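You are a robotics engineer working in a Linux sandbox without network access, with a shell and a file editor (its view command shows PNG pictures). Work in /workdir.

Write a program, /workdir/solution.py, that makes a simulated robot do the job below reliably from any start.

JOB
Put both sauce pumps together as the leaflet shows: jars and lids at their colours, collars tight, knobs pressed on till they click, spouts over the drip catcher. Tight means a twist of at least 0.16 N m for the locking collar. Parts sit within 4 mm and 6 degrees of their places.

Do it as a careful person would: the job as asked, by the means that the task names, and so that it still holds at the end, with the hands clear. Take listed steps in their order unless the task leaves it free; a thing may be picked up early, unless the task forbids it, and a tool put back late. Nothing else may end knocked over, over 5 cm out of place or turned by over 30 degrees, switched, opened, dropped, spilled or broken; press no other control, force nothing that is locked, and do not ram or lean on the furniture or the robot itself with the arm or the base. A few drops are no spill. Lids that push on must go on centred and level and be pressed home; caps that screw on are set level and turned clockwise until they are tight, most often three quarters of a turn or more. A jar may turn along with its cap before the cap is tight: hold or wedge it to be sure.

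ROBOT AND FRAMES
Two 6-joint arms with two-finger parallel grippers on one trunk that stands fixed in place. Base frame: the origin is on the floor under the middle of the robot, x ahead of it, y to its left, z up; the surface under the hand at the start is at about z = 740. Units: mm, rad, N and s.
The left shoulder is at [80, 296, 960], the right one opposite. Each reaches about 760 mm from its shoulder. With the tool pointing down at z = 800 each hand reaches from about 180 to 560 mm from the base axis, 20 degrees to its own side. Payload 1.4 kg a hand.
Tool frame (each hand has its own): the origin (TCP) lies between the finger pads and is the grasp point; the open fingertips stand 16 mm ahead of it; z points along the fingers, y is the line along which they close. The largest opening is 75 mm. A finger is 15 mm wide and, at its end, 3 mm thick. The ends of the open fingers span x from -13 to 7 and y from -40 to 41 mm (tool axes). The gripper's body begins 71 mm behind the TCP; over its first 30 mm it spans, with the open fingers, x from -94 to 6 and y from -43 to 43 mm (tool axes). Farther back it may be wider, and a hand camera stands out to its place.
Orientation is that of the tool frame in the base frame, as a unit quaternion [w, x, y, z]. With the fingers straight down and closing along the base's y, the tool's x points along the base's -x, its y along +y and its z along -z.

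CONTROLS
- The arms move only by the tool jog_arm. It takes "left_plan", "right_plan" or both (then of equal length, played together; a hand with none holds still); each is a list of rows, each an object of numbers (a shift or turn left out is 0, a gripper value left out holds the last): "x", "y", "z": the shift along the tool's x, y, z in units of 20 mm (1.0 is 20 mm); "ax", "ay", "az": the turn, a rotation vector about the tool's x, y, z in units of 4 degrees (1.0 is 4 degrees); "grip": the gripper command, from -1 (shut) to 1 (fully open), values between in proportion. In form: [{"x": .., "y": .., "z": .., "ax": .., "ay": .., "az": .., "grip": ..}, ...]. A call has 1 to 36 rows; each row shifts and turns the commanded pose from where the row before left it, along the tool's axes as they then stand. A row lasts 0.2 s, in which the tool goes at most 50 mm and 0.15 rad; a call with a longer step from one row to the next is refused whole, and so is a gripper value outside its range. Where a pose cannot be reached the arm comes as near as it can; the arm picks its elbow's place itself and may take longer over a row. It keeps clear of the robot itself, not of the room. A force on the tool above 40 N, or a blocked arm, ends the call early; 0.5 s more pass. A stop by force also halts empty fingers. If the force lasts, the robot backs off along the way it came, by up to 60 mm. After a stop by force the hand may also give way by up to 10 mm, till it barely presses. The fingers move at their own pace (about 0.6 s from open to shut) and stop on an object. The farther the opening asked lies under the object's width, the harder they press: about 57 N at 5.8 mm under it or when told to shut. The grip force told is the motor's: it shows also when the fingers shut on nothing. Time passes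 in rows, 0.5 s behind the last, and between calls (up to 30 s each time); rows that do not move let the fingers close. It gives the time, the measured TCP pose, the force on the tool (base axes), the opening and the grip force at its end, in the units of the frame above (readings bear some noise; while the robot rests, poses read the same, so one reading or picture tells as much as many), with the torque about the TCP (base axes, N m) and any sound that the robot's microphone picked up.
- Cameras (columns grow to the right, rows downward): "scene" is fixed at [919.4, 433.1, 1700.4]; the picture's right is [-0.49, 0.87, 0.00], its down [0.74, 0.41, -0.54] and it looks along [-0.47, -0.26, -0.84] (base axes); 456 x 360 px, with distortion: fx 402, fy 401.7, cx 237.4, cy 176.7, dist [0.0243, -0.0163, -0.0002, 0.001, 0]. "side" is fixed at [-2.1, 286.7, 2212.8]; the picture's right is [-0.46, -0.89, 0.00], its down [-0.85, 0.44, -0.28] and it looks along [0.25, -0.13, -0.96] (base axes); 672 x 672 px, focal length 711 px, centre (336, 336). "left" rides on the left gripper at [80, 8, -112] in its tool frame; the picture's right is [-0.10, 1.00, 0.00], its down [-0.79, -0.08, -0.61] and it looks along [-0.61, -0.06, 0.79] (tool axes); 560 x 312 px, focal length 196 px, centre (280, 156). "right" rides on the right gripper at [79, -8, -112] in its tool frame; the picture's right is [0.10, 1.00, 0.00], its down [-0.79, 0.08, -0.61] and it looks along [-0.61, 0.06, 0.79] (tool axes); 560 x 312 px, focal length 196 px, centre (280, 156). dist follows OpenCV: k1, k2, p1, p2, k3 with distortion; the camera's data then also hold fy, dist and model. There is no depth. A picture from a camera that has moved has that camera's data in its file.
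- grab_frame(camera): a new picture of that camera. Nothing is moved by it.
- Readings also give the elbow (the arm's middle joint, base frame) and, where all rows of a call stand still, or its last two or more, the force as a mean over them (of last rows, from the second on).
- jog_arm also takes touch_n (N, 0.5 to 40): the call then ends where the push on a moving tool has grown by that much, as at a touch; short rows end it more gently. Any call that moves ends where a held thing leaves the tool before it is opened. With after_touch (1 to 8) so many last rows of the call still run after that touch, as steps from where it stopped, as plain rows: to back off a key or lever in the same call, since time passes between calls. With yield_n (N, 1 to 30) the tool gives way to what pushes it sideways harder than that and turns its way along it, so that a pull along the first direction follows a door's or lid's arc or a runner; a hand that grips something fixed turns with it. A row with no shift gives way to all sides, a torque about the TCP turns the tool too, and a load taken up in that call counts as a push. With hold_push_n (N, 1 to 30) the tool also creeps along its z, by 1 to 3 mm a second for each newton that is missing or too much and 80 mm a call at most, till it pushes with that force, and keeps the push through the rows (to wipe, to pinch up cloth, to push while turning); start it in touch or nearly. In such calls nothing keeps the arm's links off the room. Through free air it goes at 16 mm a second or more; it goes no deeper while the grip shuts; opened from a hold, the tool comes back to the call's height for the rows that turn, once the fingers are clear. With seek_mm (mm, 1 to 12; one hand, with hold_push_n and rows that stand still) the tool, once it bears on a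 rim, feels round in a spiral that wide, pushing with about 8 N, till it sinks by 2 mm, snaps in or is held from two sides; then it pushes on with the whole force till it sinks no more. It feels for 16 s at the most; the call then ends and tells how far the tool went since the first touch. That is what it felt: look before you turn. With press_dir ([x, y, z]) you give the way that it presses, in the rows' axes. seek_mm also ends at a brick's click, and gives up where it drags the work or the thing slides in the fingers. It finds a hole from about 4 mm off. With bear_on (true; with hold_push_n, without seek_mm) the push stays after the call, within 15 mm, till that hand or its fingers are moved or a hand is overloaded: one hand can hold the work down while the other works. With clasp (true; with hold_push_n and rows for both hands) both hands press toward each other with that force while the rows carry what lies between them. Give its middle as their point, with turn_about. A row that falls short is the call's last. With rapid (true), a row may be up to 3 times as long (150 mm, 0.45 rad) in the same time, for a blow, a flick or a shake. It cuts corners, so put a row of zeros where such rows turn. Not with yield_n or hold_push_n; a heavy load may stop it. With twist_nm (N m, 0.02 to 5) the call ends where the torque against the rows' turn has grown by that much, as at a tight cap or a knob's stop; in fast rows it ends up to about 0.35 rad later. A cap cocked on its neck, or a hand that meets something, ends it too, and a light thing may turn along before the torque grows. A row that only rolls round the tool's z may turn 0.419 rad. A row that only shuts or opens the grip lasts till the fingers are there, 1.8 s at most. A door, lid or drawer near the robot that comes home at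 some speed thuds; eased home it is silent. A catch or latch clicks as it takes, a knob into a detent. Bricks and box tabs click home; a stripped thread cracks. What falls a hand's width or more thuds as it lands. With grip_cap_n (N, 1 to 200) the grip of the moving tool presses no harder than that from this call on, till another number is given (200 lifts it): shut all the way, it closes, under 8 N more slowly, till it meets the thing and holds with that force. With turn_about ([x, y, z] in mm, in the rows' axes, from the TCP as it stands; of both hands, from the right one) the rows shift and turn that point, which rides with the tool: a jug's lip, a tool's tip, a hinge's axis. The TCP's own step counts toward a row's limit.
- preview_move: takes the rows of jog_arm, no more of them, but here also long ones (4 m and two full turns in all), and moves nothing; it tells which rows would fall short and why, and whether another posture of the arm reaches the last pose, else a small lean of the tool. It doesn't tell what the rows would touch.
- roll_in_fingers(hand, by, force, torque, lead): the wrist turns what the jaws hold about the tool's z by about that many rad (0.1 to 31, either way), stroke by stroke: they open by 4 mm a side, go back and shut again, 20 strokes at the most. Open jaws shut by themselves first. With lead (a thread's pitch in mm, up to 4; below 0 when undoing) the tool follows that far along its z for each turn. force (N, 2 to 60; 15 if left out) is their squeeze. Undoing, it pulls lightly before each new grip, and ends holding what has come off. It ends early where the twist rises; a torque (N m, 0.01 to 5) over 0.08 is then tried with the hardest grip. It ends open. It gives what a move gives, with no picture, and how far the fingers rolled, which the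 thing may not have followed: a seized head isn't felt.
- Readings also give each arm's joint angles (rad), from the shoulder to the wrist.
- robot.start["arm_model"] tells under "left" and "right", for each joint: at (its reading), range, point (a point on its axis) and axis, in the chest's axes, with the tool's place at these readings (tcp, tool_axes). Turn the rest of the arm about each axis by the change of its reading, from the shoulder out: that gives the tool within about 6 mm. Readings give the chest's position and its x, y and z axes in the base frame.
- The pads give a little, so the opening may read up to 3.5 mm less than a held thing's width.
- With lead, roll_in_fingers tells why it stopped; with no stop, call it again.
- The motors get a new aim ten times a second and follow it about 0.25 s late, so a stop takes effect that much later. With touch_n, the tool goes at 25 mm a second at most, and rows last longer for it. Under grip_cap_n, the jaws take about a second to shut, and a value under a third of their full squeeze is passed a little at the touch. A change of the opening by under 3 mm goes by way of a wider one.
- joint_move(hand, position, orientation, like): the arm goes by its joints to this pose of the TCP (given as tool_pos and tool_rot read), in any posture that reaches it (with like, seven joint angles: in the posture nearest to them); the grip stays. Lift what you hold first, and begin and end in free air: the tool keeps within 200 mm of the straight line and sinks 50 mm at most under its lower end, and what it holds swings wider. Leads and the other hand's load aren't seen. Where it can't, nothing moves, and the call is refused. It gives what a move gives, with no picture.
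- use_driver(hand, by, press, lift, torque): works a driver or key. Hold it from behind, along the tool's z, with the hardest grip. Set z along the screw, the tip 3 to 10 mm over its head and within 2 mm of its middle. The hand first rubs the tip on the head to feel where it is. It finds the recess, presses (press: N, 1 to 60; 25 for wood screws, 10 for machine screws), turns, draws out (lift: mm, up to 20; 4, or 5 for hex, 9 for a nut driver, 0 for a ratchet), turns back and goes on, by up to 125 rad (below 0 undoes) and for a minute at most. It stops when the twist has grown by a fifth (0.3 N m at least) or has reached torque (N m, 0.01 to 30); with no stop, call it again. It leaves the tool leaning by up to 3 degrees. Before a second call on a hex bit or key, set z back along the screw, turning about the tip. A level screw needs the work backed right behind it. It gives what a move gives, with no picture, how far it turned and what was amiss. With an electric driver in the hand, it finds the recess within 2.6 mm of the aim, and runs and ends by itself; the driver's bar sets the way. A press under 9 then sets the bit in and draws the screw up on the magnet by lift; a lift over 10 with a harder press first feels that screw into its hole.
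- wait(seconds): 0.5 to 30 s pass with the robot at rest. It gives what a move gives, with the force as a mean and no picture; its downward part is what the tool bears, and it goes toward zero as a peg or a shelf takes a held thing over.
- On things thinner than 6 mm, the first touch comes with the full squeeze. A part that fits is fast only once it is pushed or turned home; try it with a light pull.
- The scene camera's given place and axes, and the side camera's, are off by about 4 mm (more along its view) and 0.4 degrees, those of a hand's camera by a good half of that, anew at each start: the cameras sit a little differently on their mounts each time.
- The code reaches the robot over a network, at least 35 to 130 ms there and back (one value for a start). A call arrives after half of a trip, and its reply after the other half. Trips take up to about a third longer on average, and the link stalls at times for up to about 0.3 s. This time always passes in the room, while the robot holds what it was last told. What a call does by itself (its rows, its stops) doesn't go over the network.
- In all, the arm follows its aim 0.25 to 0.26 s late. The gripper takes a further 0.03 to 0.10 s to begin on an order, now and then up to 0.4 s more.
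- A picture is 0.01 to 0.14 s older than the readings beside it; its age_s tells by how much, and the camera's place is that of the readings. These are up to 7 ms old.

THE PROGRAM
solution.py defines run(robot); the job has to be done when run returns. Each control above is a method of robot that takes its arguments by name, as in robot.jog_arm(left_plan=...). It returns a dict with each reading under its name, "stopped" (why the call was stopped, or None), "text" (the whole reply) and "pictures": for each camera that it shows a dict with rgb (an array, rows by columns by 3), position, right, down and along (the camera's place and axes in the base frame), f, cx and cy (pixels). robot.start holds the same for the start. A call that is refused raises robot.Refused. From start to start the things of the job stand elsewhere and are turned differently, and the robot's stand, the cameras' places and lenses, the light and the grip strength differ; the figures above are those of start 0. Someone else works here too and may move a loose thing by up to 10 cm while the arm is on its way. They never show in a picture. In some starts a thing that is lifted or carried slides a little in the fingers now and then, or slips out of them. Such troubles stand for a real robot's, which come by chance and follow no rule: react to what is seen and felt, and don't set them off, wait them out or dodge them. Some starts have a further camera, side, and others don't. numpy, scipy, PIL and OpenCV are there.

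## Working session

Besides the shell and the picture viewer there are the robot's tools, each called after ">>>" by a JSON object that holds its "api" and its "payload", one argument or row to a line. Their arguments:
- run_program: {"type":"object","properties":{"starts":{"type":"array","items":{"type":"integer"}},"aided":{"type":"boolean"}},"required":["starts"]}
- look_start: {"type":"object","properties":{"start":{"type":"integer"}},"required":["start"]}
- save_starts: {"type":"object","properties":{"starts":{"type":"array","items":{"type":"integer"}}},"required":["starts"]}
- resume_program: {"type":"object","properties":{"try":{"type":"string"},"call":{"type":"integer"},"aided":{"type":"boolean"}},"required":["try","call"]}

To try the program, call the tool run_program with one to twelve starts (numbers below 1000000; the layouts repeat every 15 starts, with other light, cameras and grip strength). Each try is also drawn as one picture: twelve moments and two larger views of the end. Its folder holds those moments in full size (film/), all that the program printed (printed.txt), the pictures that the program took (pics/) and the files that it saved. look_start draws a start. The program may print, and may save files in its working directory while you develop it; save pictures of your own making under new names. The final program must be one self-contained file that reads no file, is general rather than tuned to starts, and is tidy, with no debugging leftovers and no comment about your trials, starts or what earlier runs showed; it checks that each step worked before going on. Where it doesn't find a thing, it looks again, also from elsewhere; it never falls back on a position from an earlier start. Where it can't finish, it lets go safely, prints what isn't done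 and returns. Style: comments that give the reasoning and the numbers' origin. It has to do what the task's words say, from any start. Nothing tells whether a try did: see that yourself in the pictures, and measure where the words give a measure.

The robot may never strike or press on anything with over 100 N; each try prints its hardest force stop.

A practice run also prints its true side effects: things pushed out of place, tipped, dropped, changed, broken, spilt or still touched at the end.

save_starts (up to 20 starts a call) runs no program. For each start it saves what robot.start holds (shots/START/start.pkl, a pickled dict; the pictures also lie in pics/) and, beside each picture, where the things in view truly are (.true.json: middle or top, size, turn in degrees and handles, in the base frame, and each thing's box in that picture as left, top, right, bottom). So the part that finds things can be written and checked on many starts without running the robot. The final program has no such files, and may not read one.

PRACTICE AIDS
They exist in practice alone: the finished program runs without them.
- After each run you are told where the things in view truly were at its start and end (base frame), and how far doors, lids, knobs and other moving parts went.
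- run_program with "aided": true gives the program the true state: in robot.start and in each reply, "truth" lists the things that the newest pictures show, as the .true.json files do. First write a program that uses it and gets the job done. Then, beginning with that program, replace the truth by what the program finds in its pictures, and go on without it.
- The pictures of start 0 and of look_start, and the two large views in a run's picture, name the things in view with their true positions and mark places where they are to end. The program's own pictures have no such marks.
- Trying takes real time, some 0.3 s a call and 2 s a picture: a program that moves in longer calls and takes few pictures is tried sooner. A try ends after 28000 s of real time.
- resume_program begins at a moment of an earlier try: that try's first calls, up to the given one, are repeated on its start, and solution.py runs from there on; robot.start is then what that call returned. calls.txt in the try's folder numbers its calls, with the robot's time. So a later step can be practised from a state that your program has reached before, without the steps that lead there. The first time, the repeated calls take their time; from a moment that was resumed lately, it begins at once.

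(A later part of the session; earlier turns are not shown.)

```bash
cd /workdir; cat src/plan.py
```

```text
# ---------------------------------------------------------------- planning

BACK = 55.0  # mm by which the hand stands back along its fingers before a grip and after letting go
PLATE = np.array([prism(-140, 0, 300, 900, 0, 845)])  # the robot's own foot plate, with the room that it keeps from it
HANDS_APART = 24.0  # mm that the robot keeps between its hands
TOUCH = 2.7  # mm of their room that the fingertips may give up to the ground: they may just touch it
LOOSE = 8.0  # mm by which the fingers open to let go
RELAY_COST = 1.5  # setting a part down on the way is rated like a tilt of 55 degrees


def placed(T, points):
    """Points with their room in a fourth column, carried by the pose T."""
    return np.column_stack([apply(T, points[:, :3]), points[:, 3]])


def link_points(hand, T):
    """Points along the forearm and the wrist, with their room."""
    joints = forward(hand, inverse(hand, T))[1]
    p = np.vstack([spread(joints[2], joints[3], 40), spread(joints[3], joints[4], 25)])
    return np.column_stack([p, np.full(len(p), 55.0)])


def apart(a, b):
    """The least room between two sets of points, beyond their own."""
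    squares = (a[:, :3] ** 2).sum(1)[:, None] + (b[:, :3] ** 2).sum(1) - 2 * a[:, :3] @ b[:, :3].T
    return (np.sqrt(np.maximum(squares, 0)) - a[:, 3:] - b[:, 3]).min()


def tilt_of(poses):
    """Degrees between the fingers and straight down."""
    return np.degrees(np.arccos(np.clip(-poses[..., 2, 2], -1, 1)))


def blind(arm, tools, point):
    """Whether at these tool poses the point is at the edge of the hand camera's view, or the robot's foot plate comes between."""
    cameras = tools @ arm.mount.T
    ray = cameras[..., :3, 3] - point
    seen = np.einsum('...i,...ij->...j', -ray, cameras[..., :3, :3])
    passing = point + ray * (FOOT_PLATE.high[2] - point[2]) / np.maximum(ray[..., 2:], 1)
    return ((np.abs(seen[..., :2]) > seen[..., 2:] * [1.3, 0.68]).any(-1)
            | (point[2] < FOOT_PLATE.high[2]) & (np.abs(passing[..., :2]) < FOOT_PLATE.high[:2] + 15).all(-1))


class Place:
    """Poses in which a part may be taken or left, each with a cost, and how far the part goes straight up from them.
    From up there the hand's camera has to see the mouth of a seat."""

    def __init__(self, poses, rise, costs=0.0, upright=False, mouth=None):
        self.poses, self.rise, self.upright, self.mouth = np.array(poses), rise, upright, mouth
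        self.costs = np.zeros(len(poses)) + costs


class Leg:
    """One hand's share of a part's way: it takes the part with one of its kind's grips, and leaves it at the goal or
    there passes it to the hand of the onward leg. The turns are those that leave the part as it is."""

    def __init__(self, hand, thing, grips, number):
        self.hand, self.thing, self.number = hand, thing, number
        self.grip, self.width, self.opening = grips.tools[number], grips.widths[number], grips.openings[number]
        self.first_turn = self.last_turn = LEVEL
        self.rise, self.goal, self.final, self.onward, self.cost = 0.0, None, False, None, 0.0


class Stances:
    """The cost of every way for one hand to hold a part at a place, by pose, grip and turn of the part. Reach and
    ground are rated for all at once; the room among the things is checked only for those that come into question."""

    def __init__(self, planner, hand, thing, place, taking, chosen=None):
        self.planner, self.hand, self.thing, self.place, self.taking = planner, hand, thing, place, taking
        grips, arm = planner.grips[thing.name], planner.world.arms[hand]
        self.grips = grips
        self.cost = np.full((len(place.poses), len(grips.tools), len(grips.turns)), np.inf, np.float32)
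        chosen = np.arange(len(grips.tools)) if chosen is None else chosen
        relative = grips.turns @ grips.tools[chosen, None]
        for k, pose in enumerate(place.poses):
            tools = pose @ relative
            tilt = tilt_of(tools)
            lowest = (tools[..., 2, :3] @ HAND_CORNERS[:, :3].T - HAND_CORNERS[:, 3]).min(-1) + tools[..., 2, 3]
            ok = (tilt < (4 if place.upright else 70)) & (lowest > TABLE - TOUCH)
            ok[ok] = lowest[ok] > planner.world.ground(tools[ok][:, :2, 3]) - TOUCH
            if ok.any():
                ends = np.array([tools[ok]] * 3)
                ends[1, :, 2, 3] += place.rise
                ends[2, :, :3, 3] -= BACK * ends[2, :, :3, 2]
                cost = np.full(ok.shape, np.inf)
                cost[ok] = (arm.awkwardness(ends).max(0) + (tilt[ok] / 45) ** 2 + place.costs[k] + arm.dislike(ends[0])
                            + [0.5, 4.0] @ blind(arm, ends[::2], apply(pose, thing.shape.middle)))
                if place.mouth is not None:
                    cost[ok] += 6.0 * blind(arm, ends[1], place.mouth)
                self.cost[k, chosen] = cost
        self.best = self.cost.min(2)
        self.checked = {}  # with the opening that has room

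    def turn(self, k, grip):
        return self.grips.turns[self.cost[k, grip].argmin()]

    def crowding(self, clouds):
        """A cost for too little room."""
        free, ground = self.planner.room(np.vstack(clouds), [self.thing])
        return np.inf if min(free, ground + TOUCH) < 0 else (max(8 - free, 0) / 8) ** 2 + 0.2 * max(-ground, 0)

    def confirm(self, k, grip):
        """Whether the best turn for this pose and grip has been checked already; if not, that is done now."""
        index = k, grip, self.cost[k, grip].argmin()
        if index in self.checked:
            return True
        self.checked[index] = None
        T, width = self.place.poses[k] @ self.turn(k, grip) @ self.grips.tools[grip], self.grips.widths[grip]
        shut = hand_points(max(width - 2, 0))
        carrying = [placed(shifted(T, UP * up), shut) for up in np.linspace(0, self.place.rise, 2 + int(self.place.rise / 30))]
        cost = self.crowding(carrying + [link_points(self.hand, T)])
        if np.isfinite(cost):
            # A part is taken with the fingers well open, or else as narrow as they are for letting go.
            choices = [(self.grips.openings[grip], 0.0), (width + LOOSE + 1, 0.7)] if self.taking else [(width + LOOSE, 0.0)]
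            options = [(max(cost, self.crowding([placed(T @ lifted(-back), hand_points(opening)) for back in (0, 20, BACK)])) + extra,
                        opening) for opening, extra in choices]
            cost, self.checked[index] = min(options)
        self.cost[index] += cost
        self.best[k, grip] = self.cost[k, grip].min()
        return False

    def best_grips(self, most, among):
        """The cheapest grips that have room; the others are dropped."""
        found = []
        for _ in range(12 * most):
            cost = np.where(among, self.best + self.grips.costs, np.inf)
            cost[:, found] = np.inf
            k, grip = np.unravel_index(cost.argmin(), cost.shape)
            if len(found) == most or np.isinf(cost[k, grip]):
                break
            if self.confirm(k, grip):
                found.append(grip)
        self.cost[:, np.setdiff1d(np.arange(len(self.grips.costs)), found)] = np.inf
        self.best = self.cost.min(2)
        return np.array(found, int)

    def begin(self, grip):
        leg = Leg(self.hand, self.thing, self.grips, grip)
        leg.first_turn, leg.rise, leg.opening = self.turn(0, grip), self.place.rise, self.checked[0, grip, self.cost[0, grip].argmin()]
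        return leg

    def end(self, leg, k, cost, final):
        leg.goal, leg.last_turn, leg.cost, leg.final = self.place.poses[k], self.turn(k, leg.number), cost, final
        return leg


class Handover:
    """The cost, for each grip of one hand, of passing the part to the other hand in mid-air, which then puts it in
    place. It stands in for the first hand's Stances at the goal."""

    MEETINGS = np.array([frame((x, 0, 1010), rot_z(a) @ rot_x(b) @ rot_z(c)) for x in (310, 380)
                         for a in range(0, 360, 20) for b in range(0, 181, 15) for c in range(0, 360, 20)])

    def __init__(self, hand, taker):
        self.hand, self.taker, self.grips, self.ways = hand, taker, taker.grips, {}
        self.takes = taker.best_grips(5, True)
        self.costs = [RELAY_COST + taker.best[0, g] + self.grips.costs[g] + self.effort(taker.hand, g) for g in self.takes]
        self.best = np.full((1, len(self.grips.tools)), np.min(self.costs, initial=np.inf) + 2.0)

    def effort(self, hand, grip):
        """For each meeting pose, what it costs the hand to be there, and to come or go along its fingers."""
        arm, tools = self.taker.planner.world.arms[hand], self.MEETINGS @ self.grips.tools[grip]
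        return np.maximum(arm.awkwardness(tools), arm.awkwardness(tools @ lifted(-BACK))) + (tilt_of(tools) / 70) ** 2 + arm.dislike(tools)

    def swept(self, grip, opening):
        return np.vstack([placed(self.grips.tools[grip] @ lifted(-back), hand_points(opening)[::2]) for back in (0, BACK)])

    def confirm(self, k, grip):
        if grip in self.ways:
            return True
        grips, taker = self.grips, self.taker
        self.ways[grip], self.best[0, grip] = None, np.inf
        giving, effort = self.swept(grip, grips.widths[grip] + LOOSE), None
        for take, costs in zip(self.takes, self.costs):
            taking = self.swept(take, grips.openings[take])
            room = apart(giving, taking) - HANDS_APART
            if room < 0:
                continue
            effort = self.effort(self.hand, grip) if effort is None else effort
            total = costs + effort + (max(10 - room, 0) / 8) ** 2
            for m in np.argsort(total)[:6]:
                if total[m] < self.best[0, grip]:
                    M = self.MEETINGS[m]
                    one, other = [np.vstack([placed(M, points), link_points(hand, M @ grips.tools[g])])
                                  for points, hand, g in ((giving, self.hand, grip), (taking, taker.hand, take))]
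                    if apart(one, other) > HANDS_APART and taker.planner.room(np.vstack([one, other]), [taker.thing])[0] > 25:
                        self.ways[grip], self.best[0, grip] = (M, take), total[m]
        return False

    def best_grips(self, most, among):
        return np.flatnonzero(among)

    def end(self, leg, k, cost, final):
        leg.goal, take = self.ways[leg.number]
        leg.cost, leg.onward = cost, self.taker.end(Leg(self.taker.hand, leg.thing, self.grips, take), 0, cost, final)
        return leg


class Planner:
    """Chooses hands, grips and ways."""

    def __init__(self, world):
        self.world, self.grips, self.random = world, all_grips(), np.random.default_rng(0)
        self.kept_free = []  # poses of the stand on its way, where nothing may be set down

    def room(self, points, but=()):
        """The least room that the points have, beyond their own, from the things and from the ground."""
        p, own = points[:, :3], points[:, 3]
        low, high = (p - own[:, None]).min(0), (p + own[:, None]).max(0)
        free = min(30.0, (prism_distance(PLATE, p) - own).min() + 4) if low[0] < 200 else 30.0
        for mat in self.world.named('small mat'):
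            free = min(free, (prism_distance(SURROUNDINGS, apply(inv(mat.T), p)) - own).min())
        for thing in self.world.things:
            shape, middle = thing.shape, apply(thing.T, thing.shape.middle)
            if thing in but or thing.holder or np.maximum(low - middle, middle - high).max() > shape.radius + free:
                continue
            q = apply(inv(thing.T), p)
            near = np.maximum(shape.low - q, q - shape.high).max(1) - own < free
            if near.any():
                distance = prism_distance(shape.solid[1:], q[near]) if thing.kind.tint == 'green' else shape.distance(q[near])
                free = min(free, (distance - own[near]).min())
        return free, (p[:, 2] - own - self.world.ground(p[:, :2])).min()

    @staticmethod
    def raised(arm, T, height):
        """The tool pose taken up to that height, and drawn in or put out as far as the arm then needs; None if neither helps."""
        if height <= T[2, 3]:
            return T
        T = shifted(T, UP * (height - T[2, 3]))
        inward = unit((arm_base(arm.hand) - T[:3, 3]) * [1, 1, 0])
        poses = np.array([shifted(T, inward * back) for back in sorted(range(-150, 300, 10), key=abs)])
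        return next(iter(poses[arm.joint_room(poses) > 0.025]), None)

    def detours(self, arm, *ends):
        """Stops between two tool poses: ever higher over both, and then by way of random postures in front of the robot."""
        for height in [0, *(min(T[2, 3] for T in ends) + np.arange(25, 330, 30))]:
            yield [self.raised(arm, T, height) for T in ends]
        middle = np.mean([inverse(arm.hand, T) for T in ends], 0)
        vias = [forward(arm.hand, q)[0] for q in middle + self.random.normal(0, 0.35, (300, 6))]
        for via in [T for T in vias if T[0, 3] > 240 and 900 < T[2, 3] < 1150 and arm.joint_room(T) > 0.05][:80]:
            first, last = [self.raised(arm, T, T[2, 3] + self.random.uniform(-20, 110)) for T in ends]
            yield [first, via, last]

    def route(self, arm, goal, opening):
        """True tool poses, one to a row, along the plainest way to the goal that keeps 20 mm of room. Close to its
        ends it need have no more room than they have."""
        points, other = hand_points(max(opening, arm.width))[::2], self.world.other(arm)
        if arm.held:
            cloud = arm.held.kind.cloud[::3]
            points = np.vstack([points, placed(arm.held.T, np.column_stack([cloud, np.ones(len(cloud))]))])
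        standing = np.vstack([placed(other.pose(), hand_points(other.width)[::2]), link_points(other.hand, other.pose())])

        def room(T):
            moving = np.vstack([placed(T, points), link_points(arm.hand, T)])
            return min(*self.room(moving), 30 if other.parked else apart(moving, standing) - HANDS_APART)

        start, best, least = arm.pose(), None, -12.0
        ends = [(T, room(T)) for T in (start, goal)]
        for detour in self.detours(arm, start, goal):
            if least > -3 and len(detour) > 2:
                break
            if any(T is None for T in detour):
                continue
            stops = [start, *detour, goal]
            path = [T for A, B in zip(stops, stops[1:]) for T in swing(arm.hand, A, B)]
            worst = 0.0
            for T in (between(A, B, part) for A, B in zip([start] + path, path) for part in (0.5, 1)):
                needed = min([20] + [there - 2 + 0.15 * length(gap(end, T)) for end, there in ends])
                worst = min(worst, room(T) - needed)
                if worst <= least:
                    break
            if worst == 0:
                return path
            if worst > least:
                best, least = path, worst
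        if best is None:
            raise Trouble(f'the {arm.hand} arm finds no way')
        return best

    def spots(self, thing, rests):
        """Free level places between and on the mats, where the part can be set down in one of the rests."""
        world, kind = self.world, thing.kind
        small, large = [mat.T for mat in world.mats()]
        cells = np.mgrid[180:620:30.0, small[1, 3] - 120:large[1, 3] + 121:30.0].reshape(2, -1).T
        cells = cells[np.abs(cells[:, 0] - (small[0, 3] + large[0, 3]) / 2) < 150]
        cells = np.vstack([cells, apply(thing.pose(), thing.shape.middle)[:2]])
        poses, costs, failures = [], [], [T[:2, 3] for arm in world.arms.values() for T in arm.failures]
        for rest, period in rests:
            rest = shifted(rest, -apply(rest, thing.shape.middle) * [1, 1, 0])
            # Its footprint, as a few points that have room enough to cover it.
            foot = apply(rest, kind.cloud)
            half = np.abs(foot[:, :2]).max(0)
            along = np.eye(3)[half.argmax()] * (half.max() - 0.7 * half.min())
            for xy in cells:
                z = world.ground(xy[None])[0]
                for yaw in range(0, 360 if period else 1, 30):
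                    middles = [(*xy, z + 12)] + np.linspace(-1, 1, 3)[:, None] * (rot_z(yaw) @ along)
                    rim = (middles[:, None, :2] + (half.min() + 8) * np.array([(1, 1), (1, -1), (-1, 1), (-1, -1)])).reshape(-1, 2)
                    if np.ptp(world.ground(rim)) or not world.on_table(rim, 21).all() or any(
                            STAND.distance(apply(inv(T), middles * [1, 1, 0] + [0, 0, TABLE + 3])).min() < half.min() + 45 for T in self.kept_free):
                        continue
                    free = self.room(np.column_stack([middles, np.full(3, half.min() + 6)]), [thing])[0]
                    if free > 8:
                        poses.append(frame((*xy, z), rot_z(yaw)) @ rest)
                        costs.append((30 - free) / 50 + foot[:, 2].min() / 7 + sum(math.dist(at, xy) < 80 for at in failures))
                    elif free < -half.max():
                        break
        return Place(poses, 20.0, costs)

    def leg(self, thing, start, goal):
        """The first leg of the cheapest way to bring the part from start to goal: at once, by way of a free spot or,
        where it has to be turned over, from hand to hand. None if there is none."""
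        first, last = [[Stances(self, hand, thing, place, place is start) for hand in SIDE] for place in (start, goal)]
        best = self.cheapest(first, last, True)
        if (best.cost > RELAY_COST + 0.5 if best else thing.name != 'spout'):
            best = self.relay(thing, first, last, best.cost if best else np.inf) or best
        if not best and thing.shape.radius > 40:
            last = [Handover(hand, taker) for hand, taker in zip(SIDE, last[::-1])]
            best = self.cheapest(first, last, True) or self.relay(thing, first, last, np.inf)
        # Failing that, a part that has fallen over is turned as near to upright as one grip allows.
        rests = sorted(thing.kind.set_down + thing.kind.falls, key=lambda rest: -rest[0][2, 2])
        for rest, period in rests:
            if rest[2, 2] > start.poses[0][2, 2] + 0.5:
                best = best or self.aside(thing, start, [(lifted(up) @ rest, period) for up in (0, 7)])
        return best

    def aside(self, thing, start, rests):
        """A leg that brings the part to any free spot."""
        spots, first = self.spots(thing, rests), [Stances(self, hand, thing, start, True) for hand in SIDE]
        return self.cheapest(first, [Stances(self, a.hand, thing, spots, False, a.best_grips(60, True)) for a in first], False)

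    def put_back(self, leg):
        """Gives the leg of a part in the hand a free spot for its goal, upright if its grip allows."""
        thing, kind = leg.thing, leg.thing.kind
        for rests in (kind.set_down, kind.topples + kind.falls):
            last = Stances(self, leg.hand, thing, self.spots(thing, rests), False, [leg.number])
            for _ in range(300 if np.isfinite(last.best).any() else 0):
                k = last.best[:, leg.number].argmin()
                if np.isfinite(last.best[k, leg.number]) and last.confirm(k, leg.number):
                    return last.end(leg, k, 0, False)
        return None

    def relay(self, thing, first, last, limit):
        spots, grips = self.spots(thing, thing.kind.set_down), self.grips[thing.name]
        middle = [Stances(self, a.hand, thing, spots, True, np.union1d(a.best_grips(40, grips.grounded), b.best_grips(40, grips.grounded)))
                  for a, b in zip(first, last)]
        for _ in range(1500 if len(spots.poses) else 0):
            # By hand, spot and grip: getting there, and getting on from there.
            there, on = [np.array([m.best + (end.best[0] + grips.costs) for m, end in zip(middle, ends)]) for ends in (first, last)]
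            total = there.min((0, 2)) + on.min((0, 2)) + RELAY_COST
            k = total.argmin()
            if total[k] >= limit:
                break
            (a, grip), (b, next_grip) = [np.unravel_index(c[:, k].argmin(), c[:, k].shape) for c in (there, on)]
            if last[b].confirm(0, next_grip) and all([first[a].confirm(0, grip), middle[a].confirm(k, grip), middle[b].confirm(k, next_grip)]):
                return middle[a].end(first[a].begin(grip), k, total[k], False)
        return None

    @staticmethod
    def cheapest(first, last, final):
        for _ in range(800):
            total = np.array([a.best + b.best + a.grips.costs for a, b in zip(first, last)])
            if not np.isfinite(total).any():
                break
            h, k, grip = np.unravel_index(total.argmin(), total.shape)
            if first[h].confirm(0, grip) and last[h].confirm(k, grip):
                return last[h].end(first[h].begin(grip), k, total[h, k, grip], final)
        return None
```

```bash
cd /workdir; cat src/skills.py
```

```text
# ---------------------------------------------------------------- what a hand does

def tool_at(hand, bearing, radius, height, tilt, roll=0):
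    """A tool pose by its bearing (outward) and distance from the arm's axis, its tilt away from it, and its roll."""
    R = rot_z(bearing * SIDE[hand])
    return frame(arm_base(hand) * [1, 1, 0] + R @ [radius, 0, height], R @ rot_y(-tilt) @ rot_z(roll * SIDE[hand]) @ DOWN)


PARKED = (20, 270, 980, 0, 0)
# Views that between them show all of the table that the arms reach, from above anything that stands on it.
SURVEY = {'left': [(50, 330, 950, 20, -90), (20, 365, 950, 0, -60), (-5, 355, 950, 0, -55), (-25, 390, 950, 5, -90), (-30, 300, 960, -10, 0),
                   (0, 360, 950, 0, 60), (20, 420, 950, 5, 85), (20, 435, 960, 15, 45), PARKED],
          'right': [(-35, 470, 950, 10, -85), (-20, 390, 950, 5, -90), (-15, 370, 950, 0, -65), (-20, 420, 950, 10, 0), (-40, 300, 950, -12, 0),
                    (5, 350, 950, 0, 65), (10, 330, 950, 0, 90), (-20, 400, 950, 5, 90), PARKED]}


class Worker:
    """Picks parts up, carries them and puts them in place, looking before each step and checking after it."""

    def __init__(self, robot):
        self.world = World(robot)
        self.planner = Planner(self.world)
        self.surveys, self.legs = 0, {}
        self.in_doubt = True  # whether the table has to be looked over before anything else
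        self.unconfirmed = []  # seats where the hand felt a part go in, but the pictures did not bear it out
        self.trying = None  # the arm and tool pose that get the blame if something fails now

    def move(self, arm, T, opening=None):
        if not arm.sure:
            arm.resync()
        arm.parked = False
        path = self.planner.route(arm, T, opening or 0)
        if path:
            arm.follow(path, opening, still=1)

    def park(self, arm):
        if not arm.parked:
            self.move(arm, tool_at(arm.hand, *PARKED))
            arm.parked = True

    def travel(self, arm, T, opening=None):
        """The other arm is parked first, unless it is holding a part out."""
        other = self.world.other(arm)
        if not other.held:
            self.park(other)
        self.move(arm, T, opening)

    def survey(self):
        """Looks over the table and finds what is not accounted for. The views differ from one survey to the next, and
        an arm that has just missed something adds its close view of the spot."""
        world, random = self.world, np.random.default_rng(self.surveys)
        world.forget_pictures()
        for arm in world.arms.values():
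            if self.surveys and not arm.parked:
                world.look(arm)
        for hand, arm in world.arms.items():
            for view in SURVEY[hand]:
                view = view + min(self.surveys, 1) * random.uniform(-1, 1, 5) * [8, 20, 0, 6, 20]
                poses = (tool_at(hand, *(view + k * np.array([-1.5, -4, 12, 0, 0]))) for k in range(8))
                T = next((T for T in poses if self.planner.room(placed(T, hand_points(0)))[0] > 25 and arm.awkwardness(T) < np.inf), None)
                if T is not None:
                    self.travel(arm, T, 0)
                    world.look(arm)
        self.surveys += 1
        Finder(world).find_all()
        world.forget_pictures()

    def take_stock(self):
        """Surveys the table. A part that was felt to go in, and that two surveys find nowhere else, must be in its seat."""
        def unaccounted():
            return next((seat for seat in self.unconfirmed if len(self.world.named(seat.kind.name)) < seat.kind.count
                         and not any(t.parent is seat.parent for t in self.world.named(seat.kind.name))), None)

        self.survey()
        if unaccounted():
            self.survey()
        for seat in iter(unaccounted, None):
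            print(f'A {seat.kind.name} could not be seen in its place, but it went in by feel and lies nowhere else.')
            seat.take(self.world, self.world.add(seat.kind, seat.parent.T @ seat.local, variances(0, 0)))
        self.in_doubt = False

    def see(self, arm, *things):
        """Takes a picture and fits the things in it, along with the nearest mat, which tells how the hand leans."""
        world = self.world
        picture = world.look(arm)
        mat = min(world.mats(), key=lambda m: np.linalg.norm(m.T[:3, 3] - arm.pose()[:3, 3]))
        fits = world.study(picture, {mat: 0, **dict.fromkeys(things)})
        world.forget_pictures()
        for thing, fit in fits.items():
            if not fit.good and blind(arm, arm.pose(), apply(thing.pose(), thing.shape.middle)):
                fit.count = 0  # that it is not seen tells nothing
        return fits

    def locate(self, arm, thing):
        """Makes sure that a loose thing still lies where it is thought to."""
        if not self.see(arm, thing)[thing].good:
            self.search_wider(arm, thing)

    def search_wider(self, arm, thing):
        """A wider search has more chances to be fooled, so the thing has to show more clearly in it."""
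        self.world.loosen(thing, self.world.resting(thing.kind, thing.T, 8, 5))
        fit = self.see(arm, thing)[thing]
        if not fit.good or fit.score < thing.kind.least_score + 0.1:
            raise Lost(thing)

    def reach_for(self, leg, doubt):
        """Brings the open fingers round the part, whose pose is first put in doubt by that covariance."""
        world, thing = self.world, leg.thing
        arm, planned, hold_ = world.arms[leg.hand], thing.T, leg.first_turn @ leg.grip
        arm.sure = False  # small errors of the reckoned command add up, so each job starts from a known one
        self.trying = arm, planned @ hold_
        self.travel(arm, thing.T @ hold_ @ lifted(-BACK), leg.opening)
        world.loosen(thing, doubt)
        self.locate(arm, thing)
        change = gap(planned @ hold_, thing.T @ hold_)
        note('change', change)
        if not world.other(arm).held and (np.linalg.norm(change[:3]) > 7 or np.linalg.norm(change[3:]) > 0.12):
            raise Trouble(f'the {thing.name} lies otherwise than planned for')
        try:
            arm.go(*[thing.T @ hold_ @ lifted(-back) for back in (35, 12, 6, 3, 1.2, 0)], pace=12)  # the tips may touch the ground
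            note('at', arm.miss(thing.T @ hold_))
            fit = self.see(arm, thing)[thing]
            if fit.count > 25 and fit.score < 0.7 * thing.kind.least_score:
                raise Lost(thing)
            note('seen', arm.miss(thing.T @ hold_))
            arm.settle(thing.T @ hold_, np.array([1.5, 1.5, 1.2]))
            note('settled', arm.miss(thing.T @ hold_))
            if np.linalg.norm(arm.miss(thing.T @ hold_)) > 5:
                raise Trouble(f'the {arm.hand} hand does not get at the {thing.name}')
        except Trouble:
            self.back_off(arm)
            raise
        return arm

    def grasp(self, leg, doubt):
        world, thing = self.world, leg.thing
        arm = self.reach_for(leg, doubt)
        arm.set_grip(0)
        note('width', arm.width, leg.width, arm.reply[arm.hand + '_grip_force'])
        if not max(leg.width - 5, 0.8) < arm.width < leg.width + 3:
            arm.set_grip(leg.opening)
            self.back_off(arm)
            raise Lost(thing)
        # The pads have drawn the part to their middle.
        held = inv(arm.pose()) @ thing.T @ leg.first_turn
        world.put(thing, shifted(held, -Y_AXIS * (held @ leg.grip)[1, 3]), variances(0, 0), arm)
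        arm.gripped = arm.width
        self.allow_slide(thing, 1.2, 2.0)
        return arm

    def pick(self, leg):
        thing = leg.thing
        arm = self.grasp(leg, self.world.resting(thing.kind, thing.T, 2.5, 2.5))
        arm.go(shifted(arm.pose(), UP * leg.rise), pace=10)
        self.check_held(arm)
        note('in hand', gap(leg.grip, inv(thing.T)))
        return arm

    def pass_over(self, giver, leg):
        """Holds the part out for the other hand, which looks for it and takes it like any other."""
        world, thing = self.world, leg.thing
        self.trying = giver, leg.goal @ leg.grip
        self.travel(giver, leg.goal @ inv(thing.T))
        self.allow_slide(thing, 0.5, 1.0)
        self.check_held(giver)
        held = thing.T
        world.offer(thing)
        try:
            taker = self.grasp(leg.onward, variances(2.5, 1.5))
        except Trouble as trouble:
            world.put(thing, held, variances(1, 2), giver)
            raise Trouble(f'the {thing.name} was not passed over: {trouble}')
        giver.held = None
        self.let_go(giver)
        self.allow_slide(thing, 1.5, 3.0)
        self.park(giver)
        self.check_held(taker)
        note('in hand', gap(leg.onward.grip, inv(thing.T)))
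        return taker

    def allow_slide(self, thing, mm, deg):
        """A held part may have slid along the pads and turned between them."""
        A = adjoint(inv(thing.T))
        self.world.loosen(thing, A @ variances([mm, 0.3 * mm, mm], [0.5 * deg, deg, 0.5 * deg]) @ A.T)

    def check_held(self, arm, *things):
        """Finds how the held part sits in the fingers. Of a ball too little shows, but the jaws' width tells."""
        thing = arm.held
        if arm.empty():
            raise Trouble(f'the {thing.name} slipped out')
        fits = self.see(arm, thing, *things)
        if not fits[thing].good and fits[thing].count > 25:
            self.allow_slide(thing, 5, 12)
            if not self.see(arm, thing)[thing].good:
                raise Trouble(f'the {thing.name} has shifted in the fingers')
        return fits

    def back_off(self, arm):
        arm.go(arm.pose() @ lifted(-BACK), pace=14, touching=not arm.sure)

    def let_go(self, arm):
        arm.set_grip(min(arm.width + 3 + LOOSE, 75))
        self.back_off(arm)

    def set_down(self, arm, leg, checked=True):
        world, thing, goal = self.world, leg.thing, leg.goal @ leg.last_turn
        self.trying = arm, goal @ leg.grip
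        self.travel(arm, shifted(goal, UP * 20) @ inv(thing.T))
        if checked:
            self.allow_slide(thing, 0.5, 1.0)
            self.check_held(arm)
        tool = goal @ inv(thing.T)
        arm.go(shifted(tool, UP * 6), pace=8)
        arm.go(shifted(tool, -UP * 1.5), pace=3, still=2, touching=True)
        note('down', arm.miss(tool))
        if arm.miss(tool)[2] > 3:  # it has touched early, and the arm must not spring when the fingers open
            arm.follow([arm.pose()], still=1, touching=True)
        rest = shifted(leg.goal, (arm.pose() @ thing.T - goal)[:3, 3] * [1, 1, 0])
        world.put(thing, rest, world.resting(thing.kind, rest, 2, 2))
        thing.rise = LIFT
        self.let_go(arm)
        self.locate(arm, thing)

    def around(self, part):
        """The stand, and what shows of the part's pump; all of these may have been shifted within their play."""
        world, top = self.world, part
        while top.parent and top.parent.parent:
            top = top.parent
        stand = top.parent or top
        shown = [t for t in world.family(top) if t.name not in ('ball', 'spring')] if top.parent else []
        world.loosen(stand, variances([0.7, 0.7, 0.05], [0.02, 0.02, 0.3]))
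        for thing in shown:
            world.loosen(thing, variances([0.7, 0.7, 0.2], 0.3))
        return [stand] + shown

    def enter(self, arm, leg, seat):
        """Leads the held part down into its seat. Where it stays up on a rim, the hand circles till it drops in."""
        thing, bias = leg.thing, np.zeros(3)

        def tool(height):
            return shifted(seat.parent.T @ seat.local @ leg.last_turn, UP * height + bias) @ inv(thing.T)

        def foot():
            return apply(thing.T @ inv(leg.last_turn), UP * thing.shape.low[2])

        def miss(height=0):
            return arm.miss(tool(height), foot())

        def look():
            self.allow_slide(thing, 0.4, 0.7)
            shown = self.around(seat.parent)
            fits = self.check_held(arm, *shown)
            if not any(fits[t].good for t in shown):
                self.search_wider(arm, shown[0])

        def sink(height, pace):
            arm.go(tool(height), pace=pace, touching=True)
            note('sank', height, miss(height), arm.force)
            for widest in (9, 12, 0):
                if seat.is_down(miss(max(height, -1)), widest != 9, height < 0):
                    return True
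                if widest:
                    arm.feel_round(-miss(height) * [1, 1, 0], widest)
                    note('circled', miss(height), arm.force)
            return False

        self.trying = arm, leg.goal @ leg.last_turn @ leg.grip
        self.travel(arm, tool(seat.entry + 15))
        look()
        # A picture tells least along the line of sight, so further tries are made a little nearer and farther.
        for farther in (0, 2, -2, 4, -4):
            bias = farther * unit((arm.pose() @ arm.mount.T)[:3, 2] * [1, 1, 0])
            arm.go(tool(seat.entry + 5), pace=5)
            look()
            arm.settle(tool(seat.entry + 4), np.array([0.9, 0.9, 4]) * max(1, seat.play / 1.2), foot(), 3)
            note('over', miss(seat.entry))
            arm.heard.clear()
            heights = [seat.entry - depth for depth in (9, 18) if depth < seat.entry] + [-4]
            if all(sink(height, pace) for height, pace in zip(heights, (3, 5, 7))):
                if thing.name == 'spout':
                    arm.press(thing.T[:3, 3], 9)
                if thing.name != 'knob' or arm.press(thing.T[:3, 3], 30, {'snap', 'click'}):
                    return
            arm.go(tool(seat.entry + 15), pace=8)
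        raise Trouble(f'the {thing.name} would not go in')

    def insert(self, arm, leg, seat):
        """Puts the held part in its seat, lets go and checks that it is there; one that has slipped out on the way may
        still have fallen in. A knob's click has told already, and a collar is checked as it is turned. A spring is let
        go well inside the barrel and drops out of sight; the height at which the plunger comes to rest bears it out."""
        world, thing = self.world, leg.thing
        try:
            self.enter(arm, leg, seat)
        except Trouble:
            if not arm.empty():
                raise
        felt = not arm.empty()
        seat.take(world, thing)
        self.let_go(arm)
        note('HEARD', arm.heard)
        try:
            if thing.name == 'ball':
                self.check_ball(arm, thing)
            elif thing.name == 'spring' and not felt:
                raise Lost(thing, 'the spring slipped out')
            elif not (felt and thing.name in ('spring', 'knob', 'collar')):
                self.check_seated(arm, thing, seat)
        except Trouble:
            if felt or thing.name == 'spring':
                seat.kind, seat.ruled_out = thing.kind, [t for t in world.named(thing.name) if t is not thing]
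                self.unconfirmed.append(seat)
            world.put(thing, thing.T, variances(2, 2))
            raise

    def check_seated(self, arm, thing, seat):
        """One view may mislead, so a part counts as loose again only if two more, with a wider search, agree."""
        for doubt in (None, variances([3, 3, 6], 4), variances([5, 5, 12], 9)):
            if doubt is not None:
                self.world.loosen(thing, doubt)
                self.step_aside(arm, thing)
            fit = self.see(arm, *self.around(seat.parent), thing)[thing]
            note('SITS', fit.score, fit.count, gap(seat.parent.T @ seat.local, thing.T))
            if fit.good and seat.holds(thing):
                return
        raise Trouble(f'the {thing.name} does not sit right') if fit.good else Lost(thing)

    def check_ball(self, arm, ball):
        """Looks down the barrel. A ball's glint is over twice as light as the ring round it; the bare floor is even."""
        body = ball.parent
        turns = [rot_z(yaw) @ rot_y(tilt) @ DOWN for yaw in range(0, 360, 15) for tilt in (8, 18, 28)]
        poses = np.array([frame(apply(body.T, (0, BARREL_Y, z)) - R @ arm.mount.T[:3, 3], R) for z in (262, 282) for R in turns])
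        self.move_to_any(arm, poses, [length(gap(arm.pose(), T)) / 500 + T[2, 3] / 50 for T in poses])
        fit = self.see(arm, *self.around(body))[body]
        picture, rings = fit.views[0][0], np.multiply.outer([0, 1, 2, 3, 5], [rot_z(a)[:, 0] for a in range(0, 360, 20)])
        light = lookup(np.float32(picture.rgb[..., 1]), picture.project(apply(fit.T @ in_barrel(21), rings))) + 8
        note('GLINT', light[:-1].max() / np.median(light[-1]), inv(fit.T)[:3, 3])
        if light[:-1].max() < 1.5 * np.median(light[-1]):
            raise Lost(ball, 'no ball shows in the barrel')

    def move_to_any(self, arm, poses, costs):
        """Goes to the cheapest of the poses that is in reach and has room, if there is one."""
        costs = arm.awkwardness(poses) + costs
        for k in np.argsort(costs):
            if np.isfinite(costs[k]) and self.planner.room(placed(poses[k], hand_points(arm.width)))[0] > 10:
                return self.move(arm, poses[k])

    def step_aside(self, arm, thing):
        """Takes the hand's camera a little way round the thing."""
        hub = frame(apply(thing.T, thing.shape.middle))
        steps = list(itertools.product((10, 40), (35, -35, 20, -20, 0)))
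        poses = np.array([shifted(hub @ frame(R=rot_z(turn)) @ inv(hub) @ arm.pose(), UP * up) for up, turn in steps])
        self.move_to_any(arm, poses, [up / 60 - abs(turn) / 30 for up, turn in steps])

    def stroke(self, arm, body):
        """The tool poses of the longest clockwise stroke that the wrist and the other pump's rod allow."""
        own = self.world.family(body.parent)
        hub = apply(body.T, (0, BARREL_Y, 114))
        ahead = math.degrees(math.atan2(*(hub - arm_base(arm.hand))[1::-1]))
        runs = [[]]
        for yaw in np.arange(ahead + 120, ahead - 121, -6):
            T = frame(hub, rot_z(yaw) @ DOWN)
            if arm.joint_room(T) > 0.06 and self.planner.room(placed(shifted(T, -UP * 4), hand_points(54)), own)[0] > 3:
                runs[-1].append(T)
            else:
                runs.append([])
        return max(runs, key=len)

    def tighten(self, arm):
        """Turns on in small steps, and tells whether the twist has come to 0.4 N m. A collar runs freely at under
        0.1 N m, so that leaves more than the 0.16 asked for beyond the wrist's friction."""
        for _ in range(12):
            arm.run(arm.rows_to([arm.aim @ frame(R=rot_z(1.4))] * 2))
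            note('tighten', arm.twist(), arm.q[5], arm.reply[arm.hand + '_grip_force'])
            if arm.twist() > 0.4:
                return True
        return False

    def screw(self, collar):
        """Turns a collar clockwise, stroke by stroke, till it is tight. Its thread has three turns, so one that jams
        much sooner, and still stands high, is cocked: that stroke is undone and made again."""
        world, body = self.world, collar.parent
        arm = max(world.arms.values(), key=lambda a: len(self.stroke(a, body)))
        stroke = self.stroke(arm, body)
        if len(stroke) < 4:
            raise Trouble('there is no room to turn the collar')
        self.travel(arm, shifted(stroke[0], UP * 62), 54)
        self.see(arm, *self.around(body))
        try:
            arm.go(self.stroke(arm, body)[0], pace=12)
            for _ in range(1500 // (6 * len(stroke)) + 2):
                self.see(arm, *self.around(body))
                stroke = self.stroke(arm, body)
                note('regrip', arm.miss(stroke[0]), len(stroke), 'collar', (inv(body.T) @ collar.T)[:3, 3])
                arm.settle(stroke[0], np.array([2, 2, 2]))
                arm.set_grip(0, 35)
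                if not 35 < arm.width < 45:
                    raise Trouble('the fingers do not get hold of the collar')
                start = arm.pose()
                path = [shifted(T, (start - stroke[0])[:3, 3] * [0.5, 0.5, 1] - UP) for T in stroke]
                jammed = arm.follow(path[1:], still=1, touching=True, twist_nm=0.2) and self.tighten(arm)
                angle = math.degrees(gap(start, arm.pose())[5] + 0.1) % 360 - 5.7
                note('turned', round(collar.turned + angle), arm.twist(), arm.width, arm.force)
                world.loosen(collar, variances([0, 0, 1.0], 0))
                collar.tight = bool(jammed) and (collar.turned + angle > 600 or (inv(body.T) @ collar.T)[2, 3] < 91)
                if collar.tight:
                    return
                back = slice(min(max(round(angle / 6), 0), len(stroke) - 1), None, -1)
                if jammed:
                    arm.follow(path[back], still=1, touching=True)
                arm.set_grip(54)
                if not jammed:
                    collar.turned += angle
                    arm.follow(stroke[back], still=1)
            raise Trouble('the collar does not get tight')
        finally:
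            self.let_go(arm)

    def bring(self, thing, seat):
        """Takes the part one leg nearer to its seat, or with no seat out of the stand's way."""
        start = Place([thing.T], thing.rise)
        leg = self.planner.leg(thing, start, seat.place()) if seat else self.planner.aside(thing, start, thing.kind.set_down + thing.kind.falls)
        if leg is None:
            raise Lost(thing, f'no way was found to move the {thing.name}')
        note('LEG', thing.name, thing.T[:3, 3], leg.hand, leg.final, bool(leg.onward), round(leg.cost, 1), leg.width)
        self.legs = {leg.hand: leg}
        arm = self.pick(leg)
        if leg.onward:
            arm, leg = self.pass_over(arm, leg), leg.onward
            self.legs[leg.hand] = leg
        if leg.final:
            self.insert(arm, leg, seat)
        else:
            self.set_down(arm, leg)

    def free_hands(self):
        """After a mishap: what is still held is set down on a free spot, and what has slipped out is given up for lost."""
        for arm in self.world.arms.values():
            thing = arm.held
            if arm.bumped:
                arm.bumped, self.in_doubt = False, True
                arm.go(shifted(arm.pose(), UP * 50), pace=10, touching=True)
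            if thing and arm.empty():
                self.world.put(thing, shifted(thing.pose(), -UP * 500), variances(0, 0))  # below the table, it is in no one's way
                raise Lost(thing, f'the {thing.name} was dropped')
            if thing:
                leg = self.planner.put_back(self.legs[arm.hand])
                if leg is None:
                    raise Trouble(f'there is no room to set the {thing.name} down')
                self.set_down(arm, leg, False)

    def draw_stand(self, goal):
        """The stand is too heavy to carry, so the hand takes a little of its weight and slides it."""
        world, stand = self.world, self.world.named('stand')[0]
        leg = self.planner.leg(stand, Place([stand.T], 0.0), Place([goal], 0.0))
        if leg is None or not leg.final:
            return
        arm = self.reach_for(leg, world.resting(stand.kind, stand.T, 2.5, 2.5))
        arm.set_grip(0)
        held, way = inv(arm.pose()) @ stand.T, goal[:3, 3] - stand.T[:3, 3]
        tool = shifted(arm.pose(), way)
        try:
            arm.go(shifted(arm.pose(), UP * 8), shifted(tool, UP * 8 + 8 * unit(way)), pace=10)
            note('drawn', arm.miss(tool), arm.force)
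            arm.go(shifted(arm.pose(), -UP * 1))
        finally:
            T = arm.pose() @ held
            T = frame((*T[:2, 3], TABLE), rot_z(math.degrees(math.atan2(T[1, 0], T[0, 0]))))
            world.put(stand, T, world.resting(stand.kind, T, 3, 2))
            self.let_go(arm)
        self.locate(arm, stand)
        note('stand', gap(goal, stand.T))
```

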